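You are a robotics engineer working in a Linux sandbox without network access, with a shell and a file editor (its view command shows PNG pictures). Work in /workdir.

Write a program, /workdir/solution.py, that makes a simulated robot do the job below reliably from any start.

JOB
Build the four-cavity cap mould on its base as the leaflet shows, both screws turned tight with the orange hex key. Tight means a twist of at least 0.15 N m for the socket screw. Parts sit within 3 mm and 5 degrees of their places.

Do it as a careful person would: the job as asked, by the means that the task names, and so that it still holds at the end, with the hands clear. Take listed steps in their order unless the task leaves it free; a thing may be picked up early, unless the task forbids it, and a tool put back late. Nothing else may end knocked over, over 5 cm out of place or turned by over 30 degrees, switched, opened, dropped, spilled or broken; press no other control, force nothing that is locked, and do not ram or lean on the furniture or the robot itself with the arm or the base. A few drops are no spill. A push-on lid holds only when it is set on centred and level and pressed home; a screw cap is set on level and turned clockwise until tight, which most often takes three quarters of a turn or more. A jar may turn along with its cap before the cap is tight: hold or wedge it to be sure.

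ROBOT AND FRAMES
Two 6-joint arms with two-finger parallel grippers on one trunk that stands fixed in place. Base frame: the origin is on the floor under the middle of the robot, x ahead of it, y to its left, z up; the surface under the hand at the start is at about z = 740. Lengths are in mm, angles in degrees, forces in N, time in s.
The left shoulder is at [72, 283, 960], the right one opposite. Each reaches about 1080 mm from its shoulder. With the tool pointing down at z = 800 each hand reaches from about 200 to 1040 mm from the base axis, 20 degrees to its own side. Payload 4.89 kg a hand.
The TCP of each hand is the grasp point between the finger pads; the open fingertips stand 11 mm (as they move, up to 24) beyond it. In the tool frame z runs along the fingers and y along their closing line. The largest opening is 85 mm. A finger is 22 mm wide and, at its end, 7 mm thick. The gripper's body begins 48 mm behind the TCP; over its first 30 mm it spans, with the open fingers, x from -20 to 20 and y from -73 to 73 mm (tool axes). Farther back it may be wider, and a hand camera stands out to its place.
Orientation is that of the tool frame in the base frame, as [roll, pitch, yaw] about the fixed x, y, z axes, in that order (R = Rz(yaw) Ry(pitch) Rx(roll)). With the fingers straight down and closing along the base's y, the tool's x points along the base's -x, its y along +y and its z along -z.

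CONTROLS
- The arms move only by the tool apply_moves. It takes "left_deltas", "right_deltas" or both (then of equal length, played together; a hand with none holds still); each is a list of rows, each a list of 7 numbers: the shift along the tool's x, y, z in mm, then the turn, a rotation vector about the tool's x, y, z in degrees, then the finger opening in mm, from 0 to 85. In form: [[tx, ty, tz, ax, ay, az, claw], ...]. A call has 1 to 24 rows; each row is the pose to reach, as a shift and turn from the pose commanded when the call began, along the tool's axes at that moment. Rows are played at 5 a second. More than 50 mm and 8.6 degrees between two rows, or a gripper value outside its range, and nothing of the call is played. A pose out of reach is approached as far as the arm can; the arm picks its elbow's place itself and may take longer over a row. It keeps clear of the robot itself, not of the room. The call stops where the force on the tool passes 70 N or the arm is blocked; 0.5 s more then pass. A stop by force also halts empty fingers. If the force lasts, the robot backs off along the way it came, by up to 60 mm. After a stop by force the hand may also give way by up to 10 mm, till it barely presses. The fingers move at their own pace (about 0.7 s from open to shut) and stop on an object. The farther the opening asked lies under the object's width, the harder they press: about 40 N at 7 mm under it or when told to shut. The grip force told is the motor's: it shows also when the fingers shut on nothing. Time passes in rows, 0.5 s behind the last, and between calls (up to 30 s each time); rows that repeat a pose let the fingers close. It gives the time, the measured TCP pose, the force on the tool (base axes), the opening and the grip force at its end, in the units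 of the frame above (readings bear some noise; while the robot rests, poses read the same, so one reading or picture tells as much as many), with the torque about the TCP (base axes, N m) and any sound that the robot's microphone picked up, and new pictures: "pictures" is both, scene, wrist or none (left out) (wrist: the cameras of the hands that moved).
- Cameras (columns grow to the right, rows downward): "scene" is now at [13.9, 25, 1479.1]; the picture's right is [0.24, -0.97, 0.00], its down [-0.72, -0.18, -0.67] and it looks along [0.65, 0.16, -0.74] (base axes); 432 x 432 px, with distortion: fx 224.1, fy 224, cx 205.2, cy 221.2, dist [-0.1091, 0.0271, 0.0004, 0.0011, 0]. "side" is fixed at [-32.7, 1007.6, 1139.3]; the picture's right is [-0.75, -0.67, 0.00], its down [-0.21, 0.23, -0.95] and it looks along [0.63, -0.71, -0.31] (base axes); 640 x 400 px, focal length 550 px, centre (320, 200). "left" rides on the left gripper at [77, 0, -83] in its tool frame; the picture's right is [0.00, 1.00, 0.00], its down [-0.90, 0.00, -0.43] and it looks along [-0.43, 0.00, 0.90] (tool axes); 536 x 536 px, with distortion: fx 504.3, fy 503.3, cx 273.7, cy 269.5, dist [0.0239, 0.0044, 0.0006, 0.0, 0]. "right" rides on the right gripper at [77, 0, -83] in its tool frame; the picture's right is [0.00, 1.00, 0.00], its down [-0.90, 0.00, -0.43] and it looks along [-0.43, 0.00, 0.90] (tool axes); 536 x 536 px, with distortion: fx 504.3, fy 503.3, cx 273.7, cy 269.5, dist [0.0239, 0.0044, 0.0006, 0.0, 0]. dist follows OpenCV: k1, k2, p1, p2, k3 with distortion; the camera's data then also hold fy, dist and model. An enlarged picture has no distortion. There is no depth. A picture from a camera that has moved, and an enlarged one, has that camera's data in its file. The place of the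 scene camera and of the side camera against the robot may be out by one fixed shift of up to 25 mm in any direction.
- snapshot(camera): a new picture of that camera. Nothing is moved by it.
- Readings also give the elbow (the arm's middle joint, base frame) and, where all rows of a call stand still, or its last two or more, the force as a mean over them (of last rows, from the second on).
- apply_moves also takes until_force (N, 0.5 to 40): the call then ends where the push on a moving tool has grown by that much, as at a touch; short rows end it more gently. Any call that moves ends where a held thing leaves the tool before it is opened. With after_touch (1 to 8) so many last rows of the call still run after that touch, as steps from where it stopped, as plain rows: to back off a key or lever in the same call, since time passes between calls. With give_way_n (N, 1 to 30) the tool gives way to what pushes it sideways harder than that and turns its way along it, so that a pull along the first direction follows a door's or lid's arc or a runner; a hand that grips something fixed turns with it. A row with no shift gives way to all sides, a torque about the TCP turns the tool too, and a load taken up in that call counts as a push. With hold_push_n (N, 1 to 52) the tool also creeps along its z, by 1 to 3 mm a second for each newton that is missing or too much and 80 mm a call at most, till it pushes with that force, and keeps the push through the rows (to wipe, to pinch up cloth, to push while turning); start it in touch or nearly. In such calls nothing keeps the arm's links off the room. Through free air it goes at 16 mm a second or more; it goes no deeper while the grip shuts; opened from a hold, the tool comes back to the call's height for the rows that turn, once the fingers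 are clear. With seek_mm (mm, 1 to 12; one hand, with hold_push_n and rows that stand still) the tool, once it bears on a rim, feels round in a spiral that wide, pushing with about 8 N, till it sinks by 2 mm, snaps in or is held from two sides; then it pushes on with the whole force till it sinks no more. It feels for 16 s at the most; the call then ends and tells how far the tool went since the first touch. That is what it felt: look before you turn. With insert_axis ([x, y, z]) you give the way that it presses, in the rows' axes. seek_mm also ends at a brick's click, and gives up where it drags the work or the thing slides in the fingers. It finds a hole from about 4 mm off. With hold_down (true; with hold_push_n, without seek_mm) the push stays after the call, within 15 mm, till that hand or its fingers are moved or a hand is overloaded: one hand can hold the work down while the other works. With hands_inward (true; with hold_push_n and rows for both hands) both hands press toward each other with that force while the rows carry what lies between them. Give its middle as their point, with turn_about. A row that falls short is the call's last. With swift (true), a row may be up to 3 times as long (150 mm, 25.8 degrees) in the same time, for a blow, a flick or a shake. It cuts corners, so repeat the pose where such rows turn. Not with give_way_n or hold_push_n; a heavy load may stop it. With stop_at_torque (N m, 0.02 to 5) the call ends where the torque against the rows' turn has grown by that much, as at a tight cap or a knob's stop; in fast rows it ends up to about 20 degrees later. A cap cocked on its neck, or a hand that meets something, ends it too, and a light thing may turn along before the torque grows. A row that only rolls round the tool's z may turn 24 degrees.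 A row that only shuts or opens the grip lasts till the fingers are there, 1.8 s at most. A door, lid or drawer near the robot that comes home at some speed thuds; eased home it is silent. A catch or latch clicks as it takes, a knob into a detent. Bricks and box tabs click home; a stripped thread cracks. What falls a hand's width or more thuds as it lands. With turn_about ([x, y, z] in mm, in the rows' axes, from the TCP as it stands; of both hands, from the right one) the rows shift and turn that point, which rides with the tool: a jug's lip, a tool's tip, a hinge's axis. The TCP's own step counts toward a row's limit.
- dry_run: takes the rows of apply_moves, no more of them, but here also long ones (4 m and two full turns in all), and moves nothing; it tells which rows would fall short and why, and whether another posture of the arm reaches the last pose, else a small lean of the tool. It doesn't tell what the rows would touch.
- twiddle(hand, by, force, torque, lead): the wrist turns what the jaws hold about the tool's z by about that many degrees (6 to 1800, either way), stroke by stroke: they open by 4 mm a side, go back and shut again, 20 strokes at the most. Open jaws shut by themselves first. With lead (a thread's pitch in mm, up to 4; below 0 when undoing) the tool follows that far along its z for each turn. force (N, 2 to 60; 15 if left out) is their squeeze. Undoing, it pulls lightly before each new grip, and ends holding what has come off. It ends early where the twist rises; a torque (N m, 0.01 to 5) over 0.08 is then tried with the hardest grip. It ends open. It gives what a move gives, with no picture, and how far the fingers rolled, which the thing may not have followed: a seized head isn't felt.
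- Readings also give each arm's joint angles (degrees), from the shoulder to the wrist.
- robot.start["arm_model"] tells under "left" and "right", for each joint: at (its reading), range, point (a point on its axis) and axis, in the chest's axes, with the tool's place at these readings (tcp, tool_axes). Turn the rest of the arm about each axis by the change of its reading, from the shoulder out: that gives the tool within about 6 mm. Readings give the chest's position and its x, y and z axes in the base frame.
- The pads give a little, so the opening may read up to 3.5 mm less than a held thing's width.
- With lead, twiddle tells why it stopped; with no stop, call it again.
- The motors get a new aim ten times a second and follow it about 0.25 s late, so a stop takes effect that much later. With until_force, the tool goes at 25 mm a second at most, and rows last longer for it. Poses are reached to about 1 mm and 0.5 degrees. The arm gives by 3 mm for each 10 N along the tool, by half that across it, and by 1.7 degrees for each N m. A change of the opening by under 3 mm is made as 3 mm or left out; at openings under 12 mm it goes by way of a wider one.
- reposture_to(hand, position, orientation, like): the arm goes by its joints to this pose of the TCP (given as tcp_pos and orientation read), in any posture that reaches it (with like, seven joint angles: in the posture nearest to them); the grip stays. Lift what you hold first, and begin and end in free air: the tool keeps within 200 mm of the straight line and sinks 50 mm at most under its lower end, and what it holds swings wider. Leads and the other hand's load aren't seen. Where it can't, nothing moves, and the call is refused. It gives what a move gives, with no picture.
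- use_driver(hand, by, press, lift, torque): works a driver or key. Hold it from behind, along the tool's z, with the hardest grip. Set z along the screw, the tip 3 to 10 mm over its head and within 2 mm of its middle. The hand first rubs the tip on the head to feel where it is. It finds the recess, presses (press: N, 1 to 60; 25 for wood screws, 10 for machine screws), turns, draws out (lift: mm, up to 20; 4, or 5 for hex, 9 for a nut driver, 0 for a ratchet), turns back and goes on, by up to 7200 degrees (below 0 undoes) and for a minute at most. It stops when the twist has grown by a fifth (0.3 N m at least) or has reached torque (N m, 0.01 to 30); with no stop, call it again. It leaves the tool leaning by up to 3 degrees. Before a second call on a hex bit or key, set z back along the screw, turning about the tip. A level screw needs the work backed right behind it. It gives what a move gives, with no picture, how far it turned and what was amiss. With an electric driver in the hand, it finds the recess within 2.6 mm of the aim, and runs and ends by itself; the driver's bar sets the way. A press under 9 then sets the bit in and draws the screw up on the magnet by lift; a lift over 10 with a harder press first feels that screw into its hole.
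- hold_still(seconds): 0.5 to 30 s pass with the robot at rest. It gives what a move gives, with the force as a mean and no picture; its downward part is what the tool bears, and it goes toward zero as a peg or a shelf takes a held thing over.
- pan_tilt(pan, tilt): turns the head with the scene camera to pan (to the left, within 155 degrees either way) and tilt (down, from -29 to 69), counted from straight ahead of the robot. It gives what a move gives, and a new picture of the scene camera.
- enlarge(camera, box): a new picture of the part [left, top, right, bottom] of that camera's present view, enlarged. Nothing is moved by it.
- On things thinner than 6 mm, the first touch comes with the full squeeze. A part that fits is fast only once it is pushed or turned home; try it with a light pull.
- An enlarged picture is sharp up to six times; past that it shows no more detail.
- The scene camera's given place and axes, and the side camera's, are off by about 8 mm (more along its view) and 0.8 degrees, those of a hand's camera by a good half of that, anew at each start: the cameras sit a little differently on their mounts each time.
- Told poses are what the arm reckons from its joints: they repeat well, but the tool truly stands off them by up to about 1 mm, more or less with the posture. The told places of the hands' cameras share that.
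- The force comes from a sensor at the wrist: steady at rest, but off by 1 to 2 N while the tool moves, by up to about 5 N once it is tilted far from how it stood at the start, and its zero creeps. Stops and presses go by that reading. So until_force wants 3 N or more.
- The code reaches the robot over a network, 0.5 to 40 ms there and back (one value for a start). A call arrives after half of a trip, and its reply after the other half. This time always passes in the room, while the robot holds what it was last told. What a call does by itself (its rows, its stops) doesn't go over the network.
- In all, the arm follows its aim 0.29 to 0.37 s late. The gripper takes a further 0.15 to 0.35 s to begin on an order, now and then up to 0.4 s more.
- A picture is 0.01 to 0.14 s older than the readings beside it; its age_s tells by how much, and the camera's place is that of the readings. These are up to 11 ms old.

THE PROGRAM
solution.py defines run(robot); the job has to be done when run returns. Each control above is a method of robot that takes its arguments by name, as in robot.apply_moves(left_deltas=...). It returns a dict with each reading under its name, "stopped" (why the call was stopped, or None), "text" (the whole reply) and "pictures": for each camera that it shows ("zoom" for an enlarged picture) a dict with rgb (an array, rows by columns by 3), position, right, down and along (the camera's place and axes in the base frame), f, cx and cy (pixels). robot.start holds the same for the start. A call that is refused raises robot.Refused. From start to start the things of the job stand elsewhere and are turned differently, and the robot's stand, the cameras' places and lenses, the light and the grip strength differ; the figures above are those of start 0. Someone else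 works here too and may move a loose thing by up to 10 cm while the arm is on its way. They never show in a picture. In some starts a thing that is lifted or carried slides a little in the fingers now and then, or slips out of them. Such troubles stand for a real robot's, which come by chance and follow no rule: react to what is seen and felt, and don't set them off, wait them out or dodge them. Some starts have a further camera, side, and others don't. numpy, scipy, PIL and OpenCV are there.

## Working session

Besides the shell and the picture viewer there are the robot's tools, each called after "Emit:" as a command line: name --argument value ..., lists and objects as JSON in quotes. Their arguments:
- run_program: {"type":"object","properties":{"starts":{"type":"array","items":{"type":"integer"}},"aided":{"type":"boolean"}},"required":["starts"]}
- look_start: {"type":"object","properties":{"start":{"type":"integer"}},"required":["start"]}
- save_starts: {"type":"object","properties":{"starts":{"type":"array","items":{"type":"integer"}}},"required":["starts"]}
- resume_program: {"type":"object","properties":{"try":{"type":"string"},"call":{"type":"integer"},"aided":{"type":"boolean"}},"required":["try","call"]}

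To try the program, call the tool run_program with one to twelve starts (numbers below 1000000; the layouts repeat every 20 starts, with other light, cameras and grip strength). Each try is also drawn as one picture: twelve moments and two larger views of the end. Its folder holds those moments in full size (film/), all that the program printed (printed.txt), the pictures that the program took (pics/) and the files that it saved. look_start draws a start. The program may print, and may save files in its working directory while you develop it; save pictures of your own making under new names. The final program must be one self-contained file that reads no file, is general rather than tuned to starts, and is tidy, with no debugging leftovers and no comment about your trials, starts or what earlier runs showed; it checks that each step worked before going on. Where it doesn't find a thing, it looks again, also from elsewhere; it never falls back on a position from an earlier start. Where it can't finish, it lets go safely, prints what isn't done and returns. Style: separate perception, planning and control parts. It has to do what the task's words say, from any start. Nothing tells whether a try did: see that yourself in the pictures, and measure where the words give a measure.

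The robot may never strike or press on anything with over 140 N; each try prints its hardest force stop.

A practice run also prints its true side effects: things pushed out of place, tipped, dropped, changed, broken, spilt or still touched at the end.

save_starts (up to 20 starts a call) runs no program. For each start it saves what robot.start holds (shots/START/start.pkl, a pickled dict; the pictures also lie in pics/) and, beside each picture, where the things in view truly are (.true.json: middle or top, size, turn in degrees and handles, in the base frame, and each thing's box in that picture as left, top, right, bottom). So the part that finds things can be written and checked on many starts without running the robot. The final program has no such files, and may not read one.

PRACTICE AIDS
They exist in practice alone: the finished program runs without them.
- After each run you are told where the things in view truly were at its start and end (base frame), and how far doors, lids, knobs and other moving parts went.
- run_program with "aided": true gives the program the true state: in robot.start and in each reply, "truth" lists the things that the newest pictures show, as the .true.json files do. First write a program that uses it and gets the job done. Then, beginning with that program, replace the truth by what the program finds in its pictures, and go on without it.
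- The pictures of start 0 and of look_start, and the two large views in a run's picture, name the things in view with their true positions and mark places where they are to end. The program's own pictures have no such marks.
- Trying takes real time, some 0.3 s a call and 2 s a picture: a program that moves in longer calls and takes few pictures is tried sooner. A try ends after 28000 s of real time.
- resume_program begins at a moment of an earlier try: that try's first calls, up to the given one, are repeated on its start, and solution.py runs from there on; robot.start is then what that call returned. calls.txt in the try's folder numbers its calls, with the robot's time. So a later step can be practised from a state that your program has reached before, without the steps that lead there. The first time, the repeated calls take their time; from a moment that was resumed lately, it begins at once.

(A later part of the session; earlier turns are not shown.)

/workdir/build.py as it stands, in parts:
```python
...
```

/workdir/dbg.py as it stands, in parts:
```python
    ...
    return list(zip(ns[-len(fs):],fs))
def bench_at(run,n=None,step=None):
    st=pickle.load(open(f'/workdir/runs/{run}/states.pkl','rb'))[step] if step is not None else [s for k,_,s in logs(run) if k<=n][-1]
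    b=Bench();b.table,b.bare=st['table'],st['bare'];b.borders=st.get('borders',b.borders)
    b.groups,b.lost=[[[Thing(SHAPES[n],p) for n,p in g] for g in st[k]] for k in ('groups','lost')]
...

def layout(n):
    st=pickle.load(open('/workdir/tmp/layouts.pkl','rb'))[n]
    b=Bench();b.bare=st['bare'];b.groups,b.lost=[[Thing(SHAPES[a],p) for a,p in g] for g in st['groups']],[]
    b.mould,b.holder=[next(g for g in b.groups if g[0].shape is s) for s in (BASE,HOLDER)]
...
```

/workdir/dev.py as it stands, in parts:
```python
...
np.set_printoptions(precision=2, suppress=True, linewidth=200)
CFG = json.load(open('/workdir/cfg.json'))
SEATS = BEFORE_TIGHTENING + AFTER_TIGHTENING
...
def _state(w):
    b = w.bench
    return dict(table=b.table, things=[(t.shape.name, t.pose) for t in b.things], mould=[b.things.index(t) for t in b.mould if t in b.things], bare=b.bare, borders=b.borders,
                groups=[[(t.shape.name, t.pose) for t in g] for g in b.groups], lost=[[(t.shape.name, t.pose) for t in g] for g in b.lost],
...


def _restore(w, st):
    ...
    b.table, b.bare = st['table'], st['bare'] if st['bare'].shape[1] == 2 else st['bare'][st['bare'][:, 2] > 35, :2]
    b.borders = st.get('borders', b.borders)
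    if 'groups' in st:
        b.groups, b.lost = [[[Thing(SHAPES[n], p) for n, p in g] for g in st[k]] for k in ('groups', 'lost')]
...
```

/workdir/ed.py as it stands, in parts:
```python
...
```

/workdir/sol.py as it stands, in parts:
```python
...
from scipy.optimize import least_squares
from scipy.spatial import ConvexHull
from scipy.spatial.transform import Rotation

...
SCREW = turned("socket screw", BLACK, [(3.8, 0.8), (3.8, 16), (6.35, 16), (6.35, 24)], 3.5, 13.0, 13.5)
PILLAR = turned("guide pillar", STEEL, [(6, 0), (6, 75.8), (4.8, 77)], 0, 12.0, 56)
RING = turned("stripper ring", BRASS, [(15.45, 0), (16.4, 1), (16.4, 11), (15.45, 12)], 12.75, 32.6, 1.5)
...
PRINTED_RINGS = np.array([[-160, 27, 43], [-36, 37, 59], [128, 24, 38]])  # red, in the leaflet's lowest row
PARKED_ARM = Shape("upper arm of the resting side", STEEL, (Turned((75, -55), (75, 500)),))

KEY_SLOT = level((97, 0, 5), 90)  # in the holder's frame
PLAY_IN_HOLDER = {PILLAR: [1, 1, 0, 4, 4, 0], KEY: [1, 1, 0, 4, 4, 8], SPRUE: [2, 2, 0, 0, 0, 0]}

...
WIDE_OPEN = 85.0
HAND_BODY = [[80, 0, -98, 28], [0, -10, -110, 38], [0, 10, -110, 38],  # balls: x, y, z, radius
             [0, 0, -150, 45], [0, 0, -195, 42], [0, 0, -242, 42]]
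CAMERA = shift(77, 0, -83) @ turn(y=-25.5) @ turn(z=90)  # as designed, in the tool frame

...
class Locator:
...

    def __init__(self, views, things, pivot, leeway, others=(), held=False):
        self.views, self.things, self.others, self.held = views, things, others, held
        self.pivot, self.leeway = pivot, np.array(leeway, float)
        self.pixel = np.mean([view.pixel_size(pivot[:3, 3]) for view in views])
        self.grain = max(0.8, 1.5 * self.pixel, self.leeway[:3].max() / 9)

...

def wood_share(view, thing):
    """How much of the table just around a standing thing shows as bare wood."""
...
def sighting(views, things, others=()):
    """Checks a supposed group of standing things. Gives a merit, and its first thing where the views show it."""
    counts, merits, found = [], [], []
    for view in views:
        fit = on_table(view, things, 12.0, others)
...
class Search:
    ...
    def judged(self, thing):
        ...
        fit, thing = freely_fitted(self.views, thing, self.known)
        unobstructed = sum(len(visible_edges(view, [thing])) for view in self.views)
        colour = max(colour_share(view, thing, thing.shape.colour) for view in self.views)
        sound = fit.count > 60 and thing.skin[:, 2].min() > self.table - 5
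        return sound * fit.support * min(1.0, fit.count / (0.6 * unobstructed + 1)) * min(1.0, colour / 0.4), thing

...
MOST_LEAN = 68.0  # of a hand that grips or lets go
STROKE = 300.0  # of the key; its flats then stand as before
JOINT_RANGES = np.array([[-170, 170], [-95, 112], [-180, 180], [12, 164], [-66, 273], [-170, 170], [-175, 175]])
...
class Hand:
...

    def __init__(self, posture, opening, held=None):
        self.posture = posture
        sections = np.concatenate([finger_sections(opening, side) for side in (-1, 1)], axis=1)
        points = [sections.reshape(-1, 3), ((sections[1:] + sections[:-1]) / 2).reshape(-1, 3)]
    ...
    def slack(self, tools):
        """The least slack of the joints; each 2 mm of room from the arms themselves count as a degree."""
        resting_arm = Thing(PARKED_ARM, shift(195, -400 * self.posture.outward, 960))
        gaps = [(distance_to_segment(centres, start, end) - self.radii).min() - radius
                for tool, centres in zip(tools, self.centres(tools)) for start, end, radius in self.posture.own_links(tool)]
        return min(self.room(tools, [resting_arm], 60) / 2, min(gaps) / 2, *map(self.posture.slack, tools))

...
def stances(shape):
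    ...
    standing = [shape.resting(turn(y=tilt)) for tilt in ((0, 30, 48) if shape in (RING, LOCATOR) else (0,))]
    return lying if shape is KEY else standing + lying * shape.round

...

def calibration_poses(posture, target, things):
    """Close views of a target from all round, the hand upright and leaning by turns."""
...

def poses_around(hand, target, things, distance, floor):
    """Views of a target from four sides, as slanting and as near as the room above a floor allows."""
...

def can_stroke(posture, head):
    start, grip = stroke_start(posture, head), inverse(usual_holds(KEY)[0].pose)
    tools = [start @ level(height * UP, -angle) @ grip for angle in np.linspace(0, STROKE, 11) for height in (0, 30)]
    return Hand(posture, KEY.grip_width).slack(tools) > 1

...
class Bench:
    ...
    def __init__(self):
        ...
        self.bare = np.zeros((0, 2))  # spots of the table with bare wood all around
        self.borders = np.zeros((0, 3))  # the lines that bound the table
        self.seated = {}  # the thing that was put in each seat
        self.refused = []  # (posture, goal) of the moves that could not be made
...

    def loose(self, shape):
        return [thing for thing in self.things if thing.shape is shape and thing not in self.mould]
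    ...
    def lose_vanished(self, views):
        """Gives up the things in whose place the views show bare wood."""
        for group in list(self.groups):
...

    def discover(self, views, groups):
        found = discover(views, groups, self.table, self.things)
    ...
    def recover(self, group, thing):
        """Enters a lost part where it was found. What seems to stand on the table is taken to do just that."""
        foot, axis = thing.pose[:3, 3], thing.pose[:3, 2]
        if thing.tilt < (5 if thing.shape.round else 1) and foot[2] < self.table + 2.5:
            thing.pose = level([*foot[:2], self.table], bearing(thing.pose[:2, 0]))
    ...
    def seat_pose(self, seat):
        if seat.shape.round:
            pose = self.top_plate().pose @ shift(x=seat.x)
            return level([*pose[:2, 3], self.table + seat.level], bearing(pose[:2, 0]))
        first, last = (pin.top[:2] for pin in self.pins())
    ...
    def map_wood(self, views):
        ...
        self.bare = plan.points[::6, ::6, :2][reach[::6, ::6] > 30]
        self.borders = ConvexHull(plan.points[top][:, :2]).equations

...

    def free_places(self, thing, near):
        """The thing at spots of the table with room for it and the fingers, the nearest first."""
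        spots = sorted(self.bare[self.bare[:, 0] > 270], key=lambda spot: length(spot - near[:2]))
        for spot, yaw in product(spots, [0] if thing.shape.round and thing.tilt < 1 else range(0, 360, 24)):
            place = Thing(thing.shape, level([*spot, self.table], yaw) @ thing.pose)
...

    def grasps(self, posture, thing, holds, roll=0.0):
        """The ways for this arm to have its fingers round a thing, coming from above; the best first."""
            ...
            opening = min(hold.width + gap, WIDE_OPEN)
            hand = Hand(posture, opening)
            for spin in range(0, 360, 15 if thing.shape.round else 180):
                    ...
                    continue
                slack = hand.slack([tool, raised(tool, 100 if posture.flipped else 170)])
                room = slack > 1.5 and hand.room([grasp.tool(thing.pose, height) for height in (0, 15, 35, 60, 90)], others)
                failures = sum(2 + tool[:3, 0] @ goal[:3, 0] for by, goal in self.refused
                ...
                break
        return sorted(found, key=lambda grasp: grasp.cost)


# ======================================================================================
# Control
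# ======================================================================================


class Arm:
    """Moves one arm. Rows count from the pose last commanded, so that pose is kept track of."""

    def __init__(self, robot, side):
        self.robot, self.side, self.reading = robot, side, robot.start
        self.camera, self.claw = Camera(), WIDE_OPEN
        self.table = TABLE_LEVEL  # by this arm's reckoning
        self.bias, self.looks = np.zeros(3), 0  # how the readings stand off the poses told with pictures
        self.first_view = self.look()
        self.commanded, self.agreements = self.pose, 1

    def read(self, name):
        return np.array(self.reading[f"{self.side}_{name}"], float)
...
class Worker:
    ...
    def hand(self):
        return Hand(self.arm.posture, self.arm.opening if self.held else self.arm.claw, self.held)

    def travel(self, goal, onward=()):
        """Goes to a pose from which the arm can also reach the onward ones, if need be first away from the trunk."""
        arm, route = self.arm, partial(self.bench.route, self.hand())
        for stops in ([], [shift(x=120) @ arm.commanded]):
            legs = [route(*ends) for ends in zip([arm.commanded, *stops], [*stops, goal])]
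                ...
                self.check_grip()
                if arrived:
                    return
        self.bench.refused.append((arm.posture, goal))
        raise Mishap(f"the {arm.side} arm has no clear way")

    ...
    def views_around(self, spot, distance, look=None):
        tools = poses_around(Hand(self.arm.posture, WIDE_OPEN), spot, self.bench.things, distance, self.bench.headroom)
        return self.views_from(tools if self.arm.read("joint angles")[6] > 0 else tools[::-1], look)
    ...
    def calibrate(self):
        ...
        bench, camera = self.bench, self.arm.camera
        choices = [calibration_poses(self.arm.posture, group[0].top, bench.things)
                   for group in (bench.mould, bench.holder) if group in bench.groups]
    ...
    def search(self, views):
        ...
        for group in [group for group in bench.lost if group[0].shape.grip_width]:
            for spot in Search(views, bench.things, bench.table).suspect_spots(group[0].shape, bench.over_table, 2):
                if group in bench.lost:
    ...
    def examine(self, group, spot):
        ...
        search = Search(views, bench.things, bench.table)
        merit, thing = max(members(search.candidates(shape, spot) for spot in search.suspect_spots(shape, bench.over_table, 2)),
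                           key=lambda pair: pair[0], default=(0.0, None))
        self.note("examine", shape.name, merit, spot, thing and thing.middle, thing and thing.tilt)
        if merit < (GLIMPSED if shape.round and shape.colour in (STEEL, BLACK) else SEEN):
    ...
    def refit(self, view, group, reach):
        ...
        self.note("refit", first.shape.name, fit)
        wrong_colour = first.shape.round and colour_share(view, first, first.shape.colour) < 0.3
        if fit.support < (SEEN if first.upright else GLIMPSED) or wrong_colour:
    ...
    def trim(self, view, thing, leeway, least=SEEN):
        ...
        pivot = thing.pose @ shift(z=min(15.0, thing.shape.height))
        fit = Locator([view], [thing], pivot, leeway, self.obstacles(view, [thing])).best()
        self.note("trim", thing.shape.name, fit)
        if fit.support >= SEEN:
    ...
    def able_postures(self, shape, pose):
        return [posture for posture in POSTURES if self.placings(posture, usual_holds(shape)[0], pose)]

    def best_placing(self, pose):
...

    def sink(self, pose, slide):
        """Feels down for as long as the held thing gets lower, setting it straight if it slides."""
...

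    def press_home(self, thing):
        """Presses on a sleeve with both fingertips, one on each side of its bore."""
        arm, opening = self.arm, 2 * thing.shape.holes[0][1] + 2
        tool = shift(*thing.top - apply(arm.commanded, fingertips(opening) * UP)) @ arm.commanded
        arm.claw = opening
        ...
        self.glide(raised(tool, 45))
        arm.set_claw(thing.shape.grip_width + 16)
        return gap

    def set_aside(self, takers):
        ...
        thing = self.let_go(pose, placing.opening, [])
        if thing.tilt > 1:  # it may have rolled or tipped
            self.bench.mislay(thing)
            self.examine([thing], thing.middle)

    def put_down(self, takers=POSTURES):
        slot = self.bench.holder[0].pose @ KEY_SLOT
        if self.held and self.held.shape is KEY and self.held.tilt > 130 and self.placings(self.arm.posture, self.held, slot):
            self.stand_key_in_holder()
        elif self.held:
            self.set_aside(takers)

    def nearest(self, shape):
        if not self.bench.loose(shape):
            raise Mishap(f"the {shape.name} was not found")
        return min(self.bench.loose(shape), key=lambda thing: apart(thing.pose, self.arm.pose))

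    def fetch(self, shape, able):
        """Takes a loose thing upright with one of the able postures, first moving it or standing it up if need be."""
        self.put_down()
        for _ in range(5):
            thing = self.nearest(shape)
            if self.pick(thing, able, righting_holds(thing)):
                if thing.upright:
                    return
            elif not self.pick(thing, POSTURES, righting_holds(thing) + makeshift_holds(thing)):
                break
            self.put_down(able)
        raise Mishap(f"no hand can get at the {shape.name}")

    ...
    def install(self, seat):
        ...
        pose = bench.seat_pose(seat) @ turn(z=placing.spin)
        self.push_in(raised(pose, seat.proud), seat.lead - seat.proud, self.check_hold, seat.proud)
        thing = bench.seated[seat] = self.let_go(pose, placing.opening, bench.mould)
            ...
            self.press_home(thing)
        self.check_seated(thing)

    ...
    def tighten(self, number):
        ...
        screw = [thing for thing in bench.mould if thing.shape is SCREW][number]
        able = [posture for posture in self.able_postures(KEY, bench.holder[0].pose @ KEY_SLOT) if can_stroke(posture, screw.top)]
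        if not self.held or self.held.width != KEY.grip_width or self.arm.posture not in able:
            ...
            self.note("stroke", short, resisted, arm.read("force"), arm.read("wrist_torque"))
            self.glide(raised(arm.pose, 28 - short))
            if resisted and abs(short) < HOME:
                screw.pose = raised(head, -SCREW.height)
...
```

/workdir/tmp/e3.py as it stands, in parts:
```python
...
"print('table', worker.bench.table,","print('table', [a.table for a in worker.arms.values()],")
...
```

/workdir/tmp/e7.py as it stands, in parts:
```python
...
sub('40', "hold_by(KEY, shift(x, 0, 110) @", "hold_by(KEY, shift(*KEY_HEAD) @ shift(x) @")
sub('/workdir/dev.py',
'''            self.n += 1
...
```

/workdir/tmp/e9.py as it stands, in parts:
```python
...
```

```bash
cd /workdir && cat > tmp/e.py <<'E'
import sys; sys.path.insert(0,'/workdir')
from ed import sub
sub('10','from scipy.spatial import ConvexHull\n','')
sub('20','[(6, 0), (6, 75.8), (4.8, 77)]','[(4.8, 0), (6, 1.2), (6, 75.8), (4.8, 77)]',
'''(Turned((75, -55), (75, 500)),))
''','''(Turned((75, -55), (75, 500)),))
SHELF = Shape("shelf that carries the arms", BLACK, (Block((316, 1100, 55)),))
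WALL = Shape("wall behind the table", STEEL, (Block((1000, 4000, 4000), shift(x=500)),))
''','KEY: [1, 1, 0, 4, 4, 8]','KEY: [1, 1, 0, 7, 7, 8]')
sub('25',('HAND_BODY = ','CAMERA = '),'''HAND_BODY = [[80, 0, -98, 28], [25, 0, -93, 20], [-25, 0, -93, 20], [-45, 0, -108, 26],  # balls: x, y, z, radius
             [0, -10, -110, 38], [0, 10, -110, 38], [0, 0, -150, 45], [0, 0, -195, 42], [0, 0, -242, 42]]
''')
sub('30','leeway, others=(), held=False):\n        self.views','leeway, others=(), held=False, grain=0.8):\n        self.views',
'self.grain = max(0.8, 1.5','self.grain = max(grain, 1.5',
'''def wood_share(''','''def vanished(views, thing, others):
    """Whether the views show the place of a thing, but not the thing."""
    fits = [on_table(view, [thing], 2.0, others) for view in views if view.shows(thing.middle[None])[0]]
    counts = [fit.count * (fit.count >= 25) for fit in fits]
    return sum(counts) >= 60 and np.average([fit.support for fit in fits], weights=counts) < 0.25


def wood_share(''',
'''        unobstructed = sum(len(visible_edges(view, [thing])) for view in self.views)
''','''        enough = max(len(thing.shape.skin) * 0.6, sum(len(visible_edges(view, [thing])) for view in self.views) * 0.6)
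''','fit.count / (0.6 * unobstructed + 1)','fit.count / enough')
sub('40','''    def __init__(self, posture, opening, held=None):
        self.posture = posture
''','''    def __init__(self, posture, opening, held, wall):
        self.posture = posture
        self.fixtures = [Thing(PARKED_ARM, shift(195, -400 * posture.outward, 960)), Thing(SHELF, shift(z=745)), wall]
''',
'''from the arms themselves count as a degree."""
        resting_arm = Thing(PARKED_ARM, shift(195, -400 * self.posture.outward, 960))
''','''from the robot and the wall count as a degree."""
''','self.room(tools, [resting_arm], 60)','self.room(tools, self.fixtures, 60)',
'''    return lying if shape is KEY else standing + lying * shape.round''',
'''    return lying if shape is KEY else standing + [*lying, shape.resting(turn(y=180))] * shape.round''',
('def calibration_poses(','def poses_around'),'''def calibration_poses(hand, target, things):
    """Close views of a target from all round, the hand upright and leaning by turns."""
    poses = []
    for roll, tilt in ((135, 22), (67, 0), (0, 22), (-67, 0), (-135, 22)):
        heading = hand.posture.heading_for(target, roll)
        trials = [view_pose(target, heading, tilt, distance) for distance in range(190, 400, 30)]
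        poses += [tool for tool in trials if hand.slack([tool]) > 4 and hand.room([tool], things, 40) >= 40][:1]
    return poses


''',
'''def can_stroke(posture, head):
    start, grip = stroke_start(posture, head)''','''def can_stroke(hand, head):
    start, grip = stroke_start(hand.posture, head)''','Hand(posture, KEY.grip_width).slack(tools)','hand.slack(tools)',
'''        self.borders = np.zeros((0, 3))  # the lines that bound the table
''','''        self.extent = np.array([[0, -1000], [1100, 1000]])  # of the table; until it is seen, all within reach
''',
'''    def loose(self, shape):''','''    def hand(self, posture, opening=WIDE_OPEN, held=None):
        return Hand(posture, opening, held, Thing(WALL, shift(x=self.extent[1, 0])))

    def loose(self, shape):''',
('        """Gives up the things in whose place','    def discover(self'),'''        """Gives up the things that are no longer in their places. A core is safe only under its plate."""
        for group in list(self.groups):
            if group[0].shape is not LEAFLET and vanished(views, group[0], self.besides(group[0])):
                self.lose(group)
        if self.mould in self.groups and self.top_plate().shape is BASE:
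            for core in self.mould[1:]:
                if vanished(views, core, self.besides(core)):
                    self.mislay(core)

''',
'''        foot, axis = thing.pose[:3, 3], thing.pose[:3, 2]
''','''        if thing.shape is PILLAR and thing.tilt > 90:
            thing = thing.overturned()
        foot, axis = thing.pose[:3, 3], thing.pose[:3, 2]
''',
'''            pose = self.top_plate().pose @ shift(x=seat.x)
''','''            plates = [self.top_plate(), self.mould[0]] if seat.shape is PILLAR else [self.top_plate()]
            pose = np.mean([plate.pose for plate in plates], axis=0) @ shift(x=seat.x)
''',
('        self.borders = ConvexHull','    def free_places'),'''        self.extent = np.array([plan.points[top].min(0), plan.points[top].max(0)])[:, :2]

    def in_the_open(self, points):
        """Which points lie over the table, short of its back rail and not behind the leaflet."""
        inside = ((points[..., :2] > self.extent[0]) & (points[..., :2] < self.extent[1] - [25, 0])).all(-1)
        for leaflet in self.loose(LEAFLET):
            local = apply(inverse(leaflet.pose), points)
            inside &= (np.abs(local[..., 0]) > LEAFLET.bounds[1, 0] + 15) | (local[..., 1] < 10)
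        return inside

''',
'''[0] if thing.shape.round and thing.tilt < 1 else''','''[0] if thing.shape.round and abs(thing.tilt - 90) > 89 else''',
('    def grasps(self, posture','        found = []\n        for rank'),'''    def grasps(self, posture, thing, holds, roll=0.0, ignored=()):
        """The ways for this arm to have its fingers round a thing, coming from above; the best first."""
        others = [other for other in self.besides(*ignored)
                  if other.shape is not thing.shape or length(other.middle - thing.middle) > 8]
''','            hand = Hand(posture, opening)','            hand = self.hand(posture, opening)',
'''                slack = hand.slack([tool, raised(tool, 100 if posture.flipped else 170)])
''','''                slack = hand.slack([tool, raised(tool, 100 if posture.flipped else max(100, self.table + 195 - tool[2, 3]))])
''',
'''        return sorted(found, key=lambda grasp: grasp.cost)
''','''        return sorted(found, key=lambda grasp: grasp.cost)

    def shoves(self, thing):
        """The ways for shut fingers to push a hemmed-in thing clear, the best first: posture, start, end."""
        others, reaches, ways = self.besides(thing), np.linspace(0, SHOVE, 7), []
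        for angle in range(0, 360, 15):
            way = turn(z=angle)[:3, 0]
            swept = thing.skin + np.outer(reaches, way)[:, None]
            gaps = np.min([other.distance(swept, 40).min(1) for other in others], axis=0)
            if gaps.min() > max(-4.0, min(gaps[0], 0.0) - 2.0) and self.in_the_open(swept[-1] + 40 * way).all():
                ways.append((gaps.mean(), way))
        levels = thing.middle[2] - 2, thing.skin[:, 2].max() - 8
        for (_, way), height, posture, side in product(sorted(ways, key=lambda pair: -pair[0]), levels, POSTURES, (90, -90)):
            hand, tool = self.hand(posture, 0.0), tool_down([*thing.middle[:2], height + fingertips(0)], bearing(way) + side)
            while hand.room([raised(tool, rise) for rise in (0, 4, 20)], [thing]) < 3:
                tool = shift(*-2 * way) @ tool
            path = [raised(tool, rise) for rise in (100, 40, 15)] + [shift(*reach * way) @ tool for reach in reaches]
            if hand.room(path, others) > 0.8 and hand.slack(path) > 3:
                yield posture, tool, path[-1]
''',
'''STROKE = 300.0''','''SHOVE = 60.0  # how far a thing is pushed when no hand can get round it
STROKE = 300.0''')
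sub('60','return Hand(self.arm.posture, self.arm.opening if','return self.bench.hand(self.arm.posture, self.arm.opening if',
'''if need be first away from the trunk."""''','''if need be by a detour."""''',
'''([], [shift(x=120) @ arm.commanded]):''','''([], [shift(x=120) @ arm.commanded], [shift(x=-150) @ arm.commanded]):''',
'''                if arrived:
                    return
''','''                if arrived:
                    return
                break
''','poses_around(Hand(self.arm.posture, WIDE_OPEN),','poses_around(self.bench.hand(self.arm.posture),',
'calibration_poses(self.arm.posture,','calibration_poses(bench.hand(self.arm.posture),',
'suspect_spots(group[0].shape, bench.over_table, 2)','suspect_spots(group[0].shape, bench.in_the_open, 2)',
('        merit, thing = max(members(search','        self.note("examine"'),'''        spots = search.suspect_spots(shape, lambda points: bench.in_the_open(points) & (
            length((points - spot)[..., :2]) < 50 + length(np.ptp(shape.bounds, axis=0))), 2)
        merit, thing = max(members(search.candidates(shape, spot) for spot in spots),
                           key=lambda pair: pair[0], default=(0.0, None))
''',
'''        fit = Locator([view], [thing], pivot, leeway, self.obstacles(view, [thing])).best()
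''','''        fit = Locator([view], [thing], pivot, leeway, self.obstacles(view, [thing]), grain=max(*leeway, 4) / 5).best()
''',
'wrong_colour = first.shape.round and colour_share','wrong_colour = first.shape.round and first.upright and colour_share',
'''        return [posture for posture in POSTURES if self.placings(posture, usual_holds(shape)[0], pose)]
''','''        thing, holds, loose = Thing(shape, pose), usual_holds(shape)[:1], self.bench.loose(shape)
        return [posture for posture in POSTURES if self.bench.grasps(posture, thing, holds, ignored=loose)]
''',
('    def sink(self','    def press_home'),'''    def sink(self, pose, guided, slide):
        """Feels down for as long as the held thing gets lower, setting it straight if it slides while still unguided."""
        for force in (6, 8, 8, 8):
            gap = self.height_over(pose)
            self.feel(raised(self.arm.commanded, -max(gap, 0) - 3), force)
            self.note("touch", self.height_over(pose), self.arm.read("force"), (self.arm.pose - self.holding_at(pose))[:2, 3])
            if abs(self.height_over(pose)) < HOME:
                break
            if not 0 < self.height_over(pose) < guided and slide() > 2.0:
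                if moved([self.held], self.arm.pose)[0].tilt > 6:
                    raise Mishap(f"the {self.held.shape.name} has turned in the fingers")
                self.glide(self.holding_at(pose, self.height_over(pose) + 2))
            elif not HOME < self.height_over(pose) < gap - 0.5:
                break

    def push_in(self, pose, lead, slide, spare=0.0):
        """Lowers the held thing into its hole, or over its pins, to a pose or to so much below it.

        Tells whether it got there; a round thing may also be left standing safely in its hole.
        """
        shape = self.held.shape
        guided = lead - 6 if shape.round else 0.0
        self.glide(self.holding_at(pose, max(self.height_over(pose), lead + 15)))
        self.arm.settle(self.holding_at(pose, lead + 7))
        try:
            if shape is not KEY and not shape.round:
                self.feel(raised(self.arm.commanded, -11), 4)
                if slide() > 2.0:
                    raise Mishap(f"the {shape.name} caught at one end")
            self.sink(pose, guided, slide)
            for radius in (3, 4, 5):
                if self.height_over(pose) > HOME:
                    self.arm.seek(radius, 15, -UP)
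                    self.check_grip()
                    self.note("seek", self.height_over(pose), (self.arm.pose - self.holding_at(pose))[:2, 3])
                    self.sink(pose, guided, slide)
            if not -2.5 - spare < (gap := self.height_over(pose)) < max(HOME, guided):
                raise Mishap(f"the {shape.name} stopped {gap:.1f} mm from its level")
        except Mishap:
            self.glide(raised(self.arm.commanded, lead + 10))
            raise
        return gap < HOME

''',
('        """Presses on a sleeve','        tool = shift(*thing.top'),'''        """Presses on a round thing with a fingertip on each side of its bore. Tells whether it is home."""
        arm, opening = self.arm, 2 + sum(2 * radius for _, radius in thing.shape.holes)
''','''        arm.set_claw(thing.shape.grip_width + 16)
        return gap
''','''        arm.set_claw(thing.shape.grip_width + 16)
        return gap < HOME
''',
'''        if thing.tilt > 1:  # it may have rolled or tipped
            self.bench.mislay(thing)
            self.examine([thing], thing.middle)
''','''        if thing.tilt > 1:  # it may have rolled or tipped
            self.find_again(thing, thing.middle)

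    def find_again(self, thing, spot):
        self.bench.mislay(thing)
        self.examine([thing], spot)

    def shove(self, thing):
        """Pushes a thing that the fingers cannot get round into the open."""
        posture, start, end = next(self.bench.shoves(thing), 3 * [None])
        if not posture:
            raise Mishap(f"no hand can get at the {thing.shape.name}")
        self.note("shove", thing.shape.name, start[:3, 3], end[:3, 3])
        self.use(posture)
        self.arm.claw = 0.0
        self.travel(raised(start, 70), [start, end])
        self.feel(start, 4, 4.0)
        if self.arm.pose[2, 3] < start[2, 3] + 2.5:
            self.feel(end, 12)
        self.glide(raised(self.arm.commanded, 80))
        self.find_again(thing, thing.middle + (self.arm.pose - start)[:3, 3] * [1, 1, 0])
''',
'''        return min(self.bench.loose(shape), key=lambda thing: apart(thing.pose, self.arm.pose))
''','''        base = self.bench.mould[0]  # what lies on it is in the way, and comes first
        return min(self.bench.loose(shape), key=lambda thing: (not overlap(thing, base), apart(thing.pose, self.arm.pose)))
''',
'''makeshift_holds(thing)):
                break
''','''makeshift_holds(thing)):
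                self.shove(thing)
''','''raise Mishap(f"no hand can get at the {shape.name}")''','''raise Mishap(f"the {shape.name} could not be taken upright")''',
('        self.push_in(raised(pose, seat.proud)','        self.check_seated(thing)'),'''        home = self.push_in(raised(pose, seat.proud), seat.lead - seat.proud, self.check_hold, seat.proud)
        thing = bench.seated[seat] = self.let_go(pose, placing.opening, bench.mould)
        if (seat.proud or not home) and not self.press_home(thing):
            bench.mislay(thing)
            raise Mishap(f"the {shape.name} does not go home")
''',
'''            self.glide(raised(arm.pose, 28 - short))
''','''            if not resisted:
                self.glide(head @ turn(z=2) @ inverse(head) @ arm.pose)  # frees the key's flats
            self.glide(raised(arm.pose, 28 - short))
''','if can_stroke(posture, screw.top)]','if can_stroke(bench.hand(posture, KEY.grip_width), screw.top)]')
sub('/workdir/dev.py','borders=b.borders,','extent=b.extent,',"    b.borders = st.get('borders', b.borders)\n","    b.extent = st.get('extent', np.array([b.bare.min(0) - 40, b.bare.max(0) + 40]))\n")
sub('/workdir/dbg.py',"b.borders=st.get('borders',b.borders)","b.extent=extent_of(st)",
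"b=Bench();b.bare=st['bare'];b.groups","b=Bench();b.bare=st['bare'];b.extent=extent_of(st);b.groups",
'def bench_at(','''def extent_of(st):
    if 'extent' in st: return st['extent']
    if len(st.get('borders',[])):
        g=np.array(list(product(range(0,1100,5),range(-700,1100,5))),float);g=g[(g@st['borders'][:,:2].T+st['borders'][:,2]<0).all(1)]
        return np.array([g.min(0),g.max(0)])
    return np.array([st['bare'].min(0)[:2]-40,st['bare'].max(0)[:2]+40])
def bench_at(''')
sub('/workdir/tmp/ev5.py',"b.table,b.bare,b.borders=st['table'],st['bare'],st['borders']","b.table,b.bare,b.extent=st['table'],st['bare'],extent_of(st)",
"if not g: out+=' NOGRASP';break","if not g: out+=' NOGRASP %d'%len(list(islice(b.shoves(th),3)));break")
E
python3 tmp/e.py && python3 build.py dev.py && cat > tmp/w5.py <<'E'
import sys; sys.path.insert(0,'/workdir')
from dbg import *
for run,step,shape in (('035_start81',14,STRIPPER),('035_start72',None,KEY)):
    S=pickle.load(open(f'/workdir/runs/{run}/states.pkl','rb'))
    b,st=bench_at(run,step=max(S));th=b.loose(shape)[0];t0=time.time()
    print(run,b.extent,th.middle,th.tilt,[(o.shape.name,o.distance(th.skin,40).min().round(1)) for o in b.besides(th) if o.distance(th.skin,40).min()<40])
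    for p,s,e in islice(b.shoves(th),3): print(p,s[:3,3],e[:3,3],time.time()-t0)
E
python3 tmp/w5.py; cd tmp; ls *.py | xargs grep -l "layout(" ; python3 ev5.py
```

```text
035_start81 [[ 185. -440.]
 [ 860.  845.]] [526.34 228.7  759.55] 33.387622529112214 [('mould base', np.float64(0.7)), ('core', np.float64(31.4)), ('core', np.float64(30.7)), ('core', np.float64(31.0)), ('core', np.float64(30.8)), ('core retainer plate', np.float64(16.6)), ('socket screw', np.float64(39.7)), ('socket screw', np.float64(39.8)), ('guide pillar', np.float64(39.7))]
Posture(side='left', flipped=False) [526.34  78.7  782.05] [526.34 138.7  782.05] 5.065840005874634
Posture(side='left', flipped=False) [526.34  78.7  782.05] [526.34 138.7  782.05] 5.137784481048584
Posture(side='right', flipped=False) [526.34  78.7  782.05] [526.34 138.7  782.05] 5.209855556488037
035_start72 [[ 185. -545.]
 [ 865.  740.]] [566.55 -87.26 749.24] 89.32279707160258 [('holder', np.float64(7.9)), ('guide pillar', np.float64(22.7)), ('guide bush', np.float64(2.6))]
Posture(side='left', flipped=False) [ 628.91 -123.26  771.74] [576.94 -93.26 771.74] 0.21709179878234863
Posture(side='left', flipped=False) [ 628.91 -123.26  771.74] [576.94 -93.26 771.74] 0.2655973434448242
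Posture(side='right', flipped=False) [ 628.91 -123.26  771.74] [576.94 -93.26 771.74] 0.31326746940612793
core 60.2 z25 a2: t95[3 c8]d100 c3 t0 OK 2s
core 61.0 z1 a3: t98[11 c31]d44 c16 t87[0 c5]d24 c4 t0 OK 3s
core 62.1 z21 a2: t86[5 c10]d99 c2 t0 OK 2s
core 63.0 z-0 a3: t94[0 c4]d27 c1 t0 OK 2s
core 64.0 z-0 a2: t94[11 c23]d36 c3 t87[0 c3]d24 c2 t0 OK 2s
core 65.2 z22 a3: t90[3 c10]d143 c2 t0 OK 4s
core 70.0 z5 a2: t57[3 c9]d47 c1 t0 OK 3s
core 71.6 z22 a3: t89[3 c9]d110 c2 t0 OK 3s
e pillar 60.0 z-0 a2: t90[9 c15]d45 c2 t0 OK 2s
e pillar 61.7 z-2 a2: t89[9 c12]d59 c1 t0 OK 2s
e pillar 65.5 z-1 a2: t89[9 c15]d44 c1 t0 OK 2s
e pillar 69.2 z25 a2: t89[9 c22]d117 c1 t0 OK 3s
e pillar 70.3 z-1 a2: t89m[116 c125]d80 c3 t87[3 c7]d38 c1 t0 OK 10s
et screw 60.5 z25 a2: t79[9 c18]d76 c2 t0 OK 4s
et screw 62.5 z25 a2: t82[11 c22]d94 c3 t0 OK 2s
et screw 63.2 z-0 a3: t79[6 c11]d25 c5 t0 OK 2s
et screw 65.6 z24 a2: t78[11 c21]d99 c2 t0 OK 3s
et screw 70.7 z19 a2: t67m NOGRASP 0 23s
et screw 71.0 z19 a3: t133m[36 c75]d130 c4 t87[3 c10]d12 c5 t0 OK 50s
hex key 62.4 z0 a2: t90m[12 c19]d163 c13 t87[0 c7] HOLDER 2s
hex key 63.1 z-1 a2: t92m[28 c43]d93 c3 t87[4 c11] HOLDER 2s
hex key 64.4 z1 a2: t90m[37 c38]d155 c4 t87[4 c25] HOLDER 3s
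hex key 65.0 z-0 a2: t90[4 c19] HOLDER 0s
hex key 67.2 z4 a2: t179[4 c12]d103 c4 t87[1 c8] HOLDER 8s
hex key 69.6 z2 a2: t109m[41 c50]d91 c4 t87[0 c3] HOLDER 2s
hex key 71.4 z-1 a2: t90[7 c15] HOLDER 0s
ide bush 60.1 z18 a2: t66[3 c8]d106 c1 t0 OK 3s
ide bush 61.3 z24 a2: t82[3 c8]d59 c3 t0 OK 3s
ide bush 63.7 z-1 a2: t82[11 c24]d109 c2 t0 OK 3s
ide bush 64.6 z24 a2: t83[3 c9]d86 c3 t0 OK 2s
ide bush 66.5 z-1 a2: t82[8 c30]d75 c2 t0 OK 2s
ide bush 67.5 z24 a2: t83[3 c9]d116 c1 t0 OK 2s
ide bush 69.4 z-0 a2: t83[6 c17]d40 c2 t0 OK 2s
ide bush 70.5 z19 a2: t66[3 c10]d98 c6 t0 OK 3s
ide bush 71.1 z-1 a2: t83[2 c8]d71 c6 t0 OK 2s
per ring 60.4 z-0 a2: t47[4 c10]d99 c1 t0 OK 2s
rue bush 71.5 z-1 a3: t57[11 c34]d70 c1 t0 OK 3s
ty plate 66.4 z1 a2: t46[4 c24]d296 c2 t0 OK 1s
```

```bash
cd /workdir && cat > tmp/lay.py <<'E'
import sys; sys.path.insert(0,'/workdir')
from dbg import *
from multiprocessing import Pool
cv2.setNumThreads(1)
def nm(p): return p.side[0]+'f'*p.flipped
def one(n):
    b=layout(n);out=[f'{n}: ext {b.extent[:,0].round()} cal',*[max(len(calibration_poses(b.hand(Posture(s)),g[0].top,b.things)) for g in (b.mould,b.holder)) for s in ('left','right')]]
    for seat in BEFORE_TIGHTENING+['key']+AFTER_TIGHTENING:
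        if seat=='key':
            for sc in [t for t in b.mould if t.shape is SCREW]:
                able=[p for p in POSTURES if b.grasps(p,Thing(KEY,b.holder[0].pose@KEY_SLOT),usual_holds(KEY)[:1]) and can_stroke(b.hand(p,18),sc.top)]
                rooms=[]
                for p in able:
                    st=stroke_start(p,sc.top);g=inverse(usual_holds(KEY)[0].pose)
                    rooms.append(round(b.hand(p,18).room([st@level(-10*UP,-a)@g for a in range(0,301,10)],[t for t in b.things if t.shape is not KEY])))
                out.append(f'key{[nm(p) for p in able]}{rooms}')
            continue
        pose=raised(b.seat_pose(seat),seat.proud)
        able=[p for p in POSTURES if b.grasps(p,Thing(seat.shape,pose),usual_holds(seat.shape)[:1])]
        th=min(b.loose(seat.shape),key=lambda t:apart(t.pose,pose));H=usual_holds(seat.shape)
        g=min([g for p in able for g in b.grasps(p,th,H)[:1]],default=None,key=lambda g:g.cost)
        if not g:
            g=min([g for p in POSTURES for g in b.grasps(p,th,H+makeshift_holds(th))[:1]],default=None,key=lambda g:g.cost)
            out.append(f'{seat.shape.name}@{th.middle[:2].round()} able {[nm(p) for p in able]} RELAY {g and (nm(g.posture),round(g.cost))}')
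        elif g.cost>9: out.append(f'{seat.shape.name.split()[-1]}:{nm(g.posture)}{H.index(g.hold)}c{g.cost:.0f}')
        b.take(th);b.add(Thing(seat.shape,b.seat_pose(seat)),b.mould)
    return ' '.join(map(str,out)).replace("'","")
with Pool(2) as p: print('\n'.join(p.map(one,range(20),1)))
E
python3 tmp/lay.py
```

```text
multiprocessing.pool.RemoteTraceback: 
"""
Traceback (most recent call last):
  File "/workdir/tmp/lay.py", line 7, in one
    b=layout(n);out=[f'{n}: ext {b.extent[:,0].round()} cal',*[max(len(calibration_poses(b.hand(Posture(s)),g[0].top,b.things)) for g in (b.mould,b.holder)) for s in ('left','right')]]
  File "/workdir/dbg.py", line 68, in layout
    st=pickle.load(open('/workdir/tmp/layouts.pkl','rb'))[n]
       ~~~~~~~~~~~~~~~~~~~~~~~~~~~~~~~~~~~~~~~~~~~~~~~~~~^^^
KeyError: 1
"""

The above exception was the direct cause of the following exception:

Traceback (most recent call last):
  File "/workdir/tmp/lay.py", line 28, in <module>
    with Pool(2) as p: print('\n'.join(p.map(one,range(20),1)))
                                       ~~~~~^^^^^^^^^^^^^^^^^
KeyError: 1
```

```bash
cd /workdir && cat > tmp/mk2.py <<'E'
import sys; sys.path.insert(0,'/workdir')
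from dbg import *
import os
Lo=pickle.load(open('/workdir/tmp/layouts.pkl','rb'));print(sorted(Lo))
for d in sorted(glob.glob('/workdir/runs/03*')):
    n=int(d.split('start')[1])%20
    if os.path.exists(d+'/states.pkl'):
        S=pickle.load(open(d+'/states.pkl','rb'))
        if 1 in S and 'groups' in S[1] and len(S)>2 and S[1]['bare'].shape[1]==2 and not S[1]['lost']: Lo[n]=S[1]
print(sorted(Lo));pickle.dump(Lo,open('/workdir/tmp/layouts.pkl','wb'))
E
python3 tmp/mk2.py; sed -i "s/range(20),1)/sorted(pickle.load(open('\/workdir\/tmp\/layouts.pkl','rb'))),1)/" tmp/lay.py; python3 tmp/lay.py
```

```text
[0, 2, 7, 8, 9, 19]
[0, 1, 2, 3, 6, 7, 8, 9, 10, 11, 12, 13, 14, 15, 16, 17, 18, 19]
0: ext [290. 925.] cal 5 5 key[l, r][30, 30] key[l][30]
1: ext [185. 860.] cal 5 5 plate:lf0c14 key[l, r][30, 30] key[l, r][30, 30]
2: ext [190. 870.] cal 5 5 plate:lf0c14 key[l, r][30, 30] key[l, r][30, 30]
3: ext [240. 910.] cal 5 5 key[l, r][30, 30] key[l][30]
6: ext [277. 957.] cal 5 5 key[l, r][30, 30] key[l, r][30, 30]
7: ext [227. 907.] cal 5 5 plate:lf0c14 key[l, r][30, 30] key[l, r][30, 30]
8: ext [197. 877.] cal 5 5 key[l, r][30, 30] key[l][30]
9: ext [196. 876.] cal 5 5 plate:lf1c17 key[l, r][30, 30] key[l, r][30, 30]
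10: ext [195. 875.] cal 5 5 plate:lf0c14 key[l, r][30, 30] key[l, r][30, 30]
11: ext [198. 878.] cal 5 5 plate:lf0c14 key[l, r][30, 30] key[l, r][30, 30]
12: ext [185. 865.] cal 5 5 plate:lf0c14 key[l, r][30, 30] key[l, r][30, 30]
13: ext [ 335. 1005.] cal 5 5 key[l, r][30, 30] key[l][30]
14: ext [190. 865.] cal 5 5 plate:lf0c15 key[l, r][30, 30] key[l, r][30, 30]
15: ext [195. 870.] cal 5 5 plate:lf0c14 key[l, r][30, 30] key[l][30]
16: ext [285. 925.] cal 5 5 key[l, r][30, 30] key[l, r][30, 30]
17: ext [285. 925.] cal 5 5 key[l, r][30, 30] key[l][30]
18: ext [185. 860.] cal 5 5 plate:lf0c14 key[l][30] key[l, r][30, 30] pillar:lf5c19 bush:lf0c14
19: ext [340. 925.] cal 5 5 key[l, r][30, 30] key[l][30]
```

```bash
cd /workdir && cp -r src tmp/src_v6 && echo '{"drops":4,"tail":1000}' > cfg.json && python3 build.py dev.py && python3 -c "import solution"
```

```text
(no output)
```

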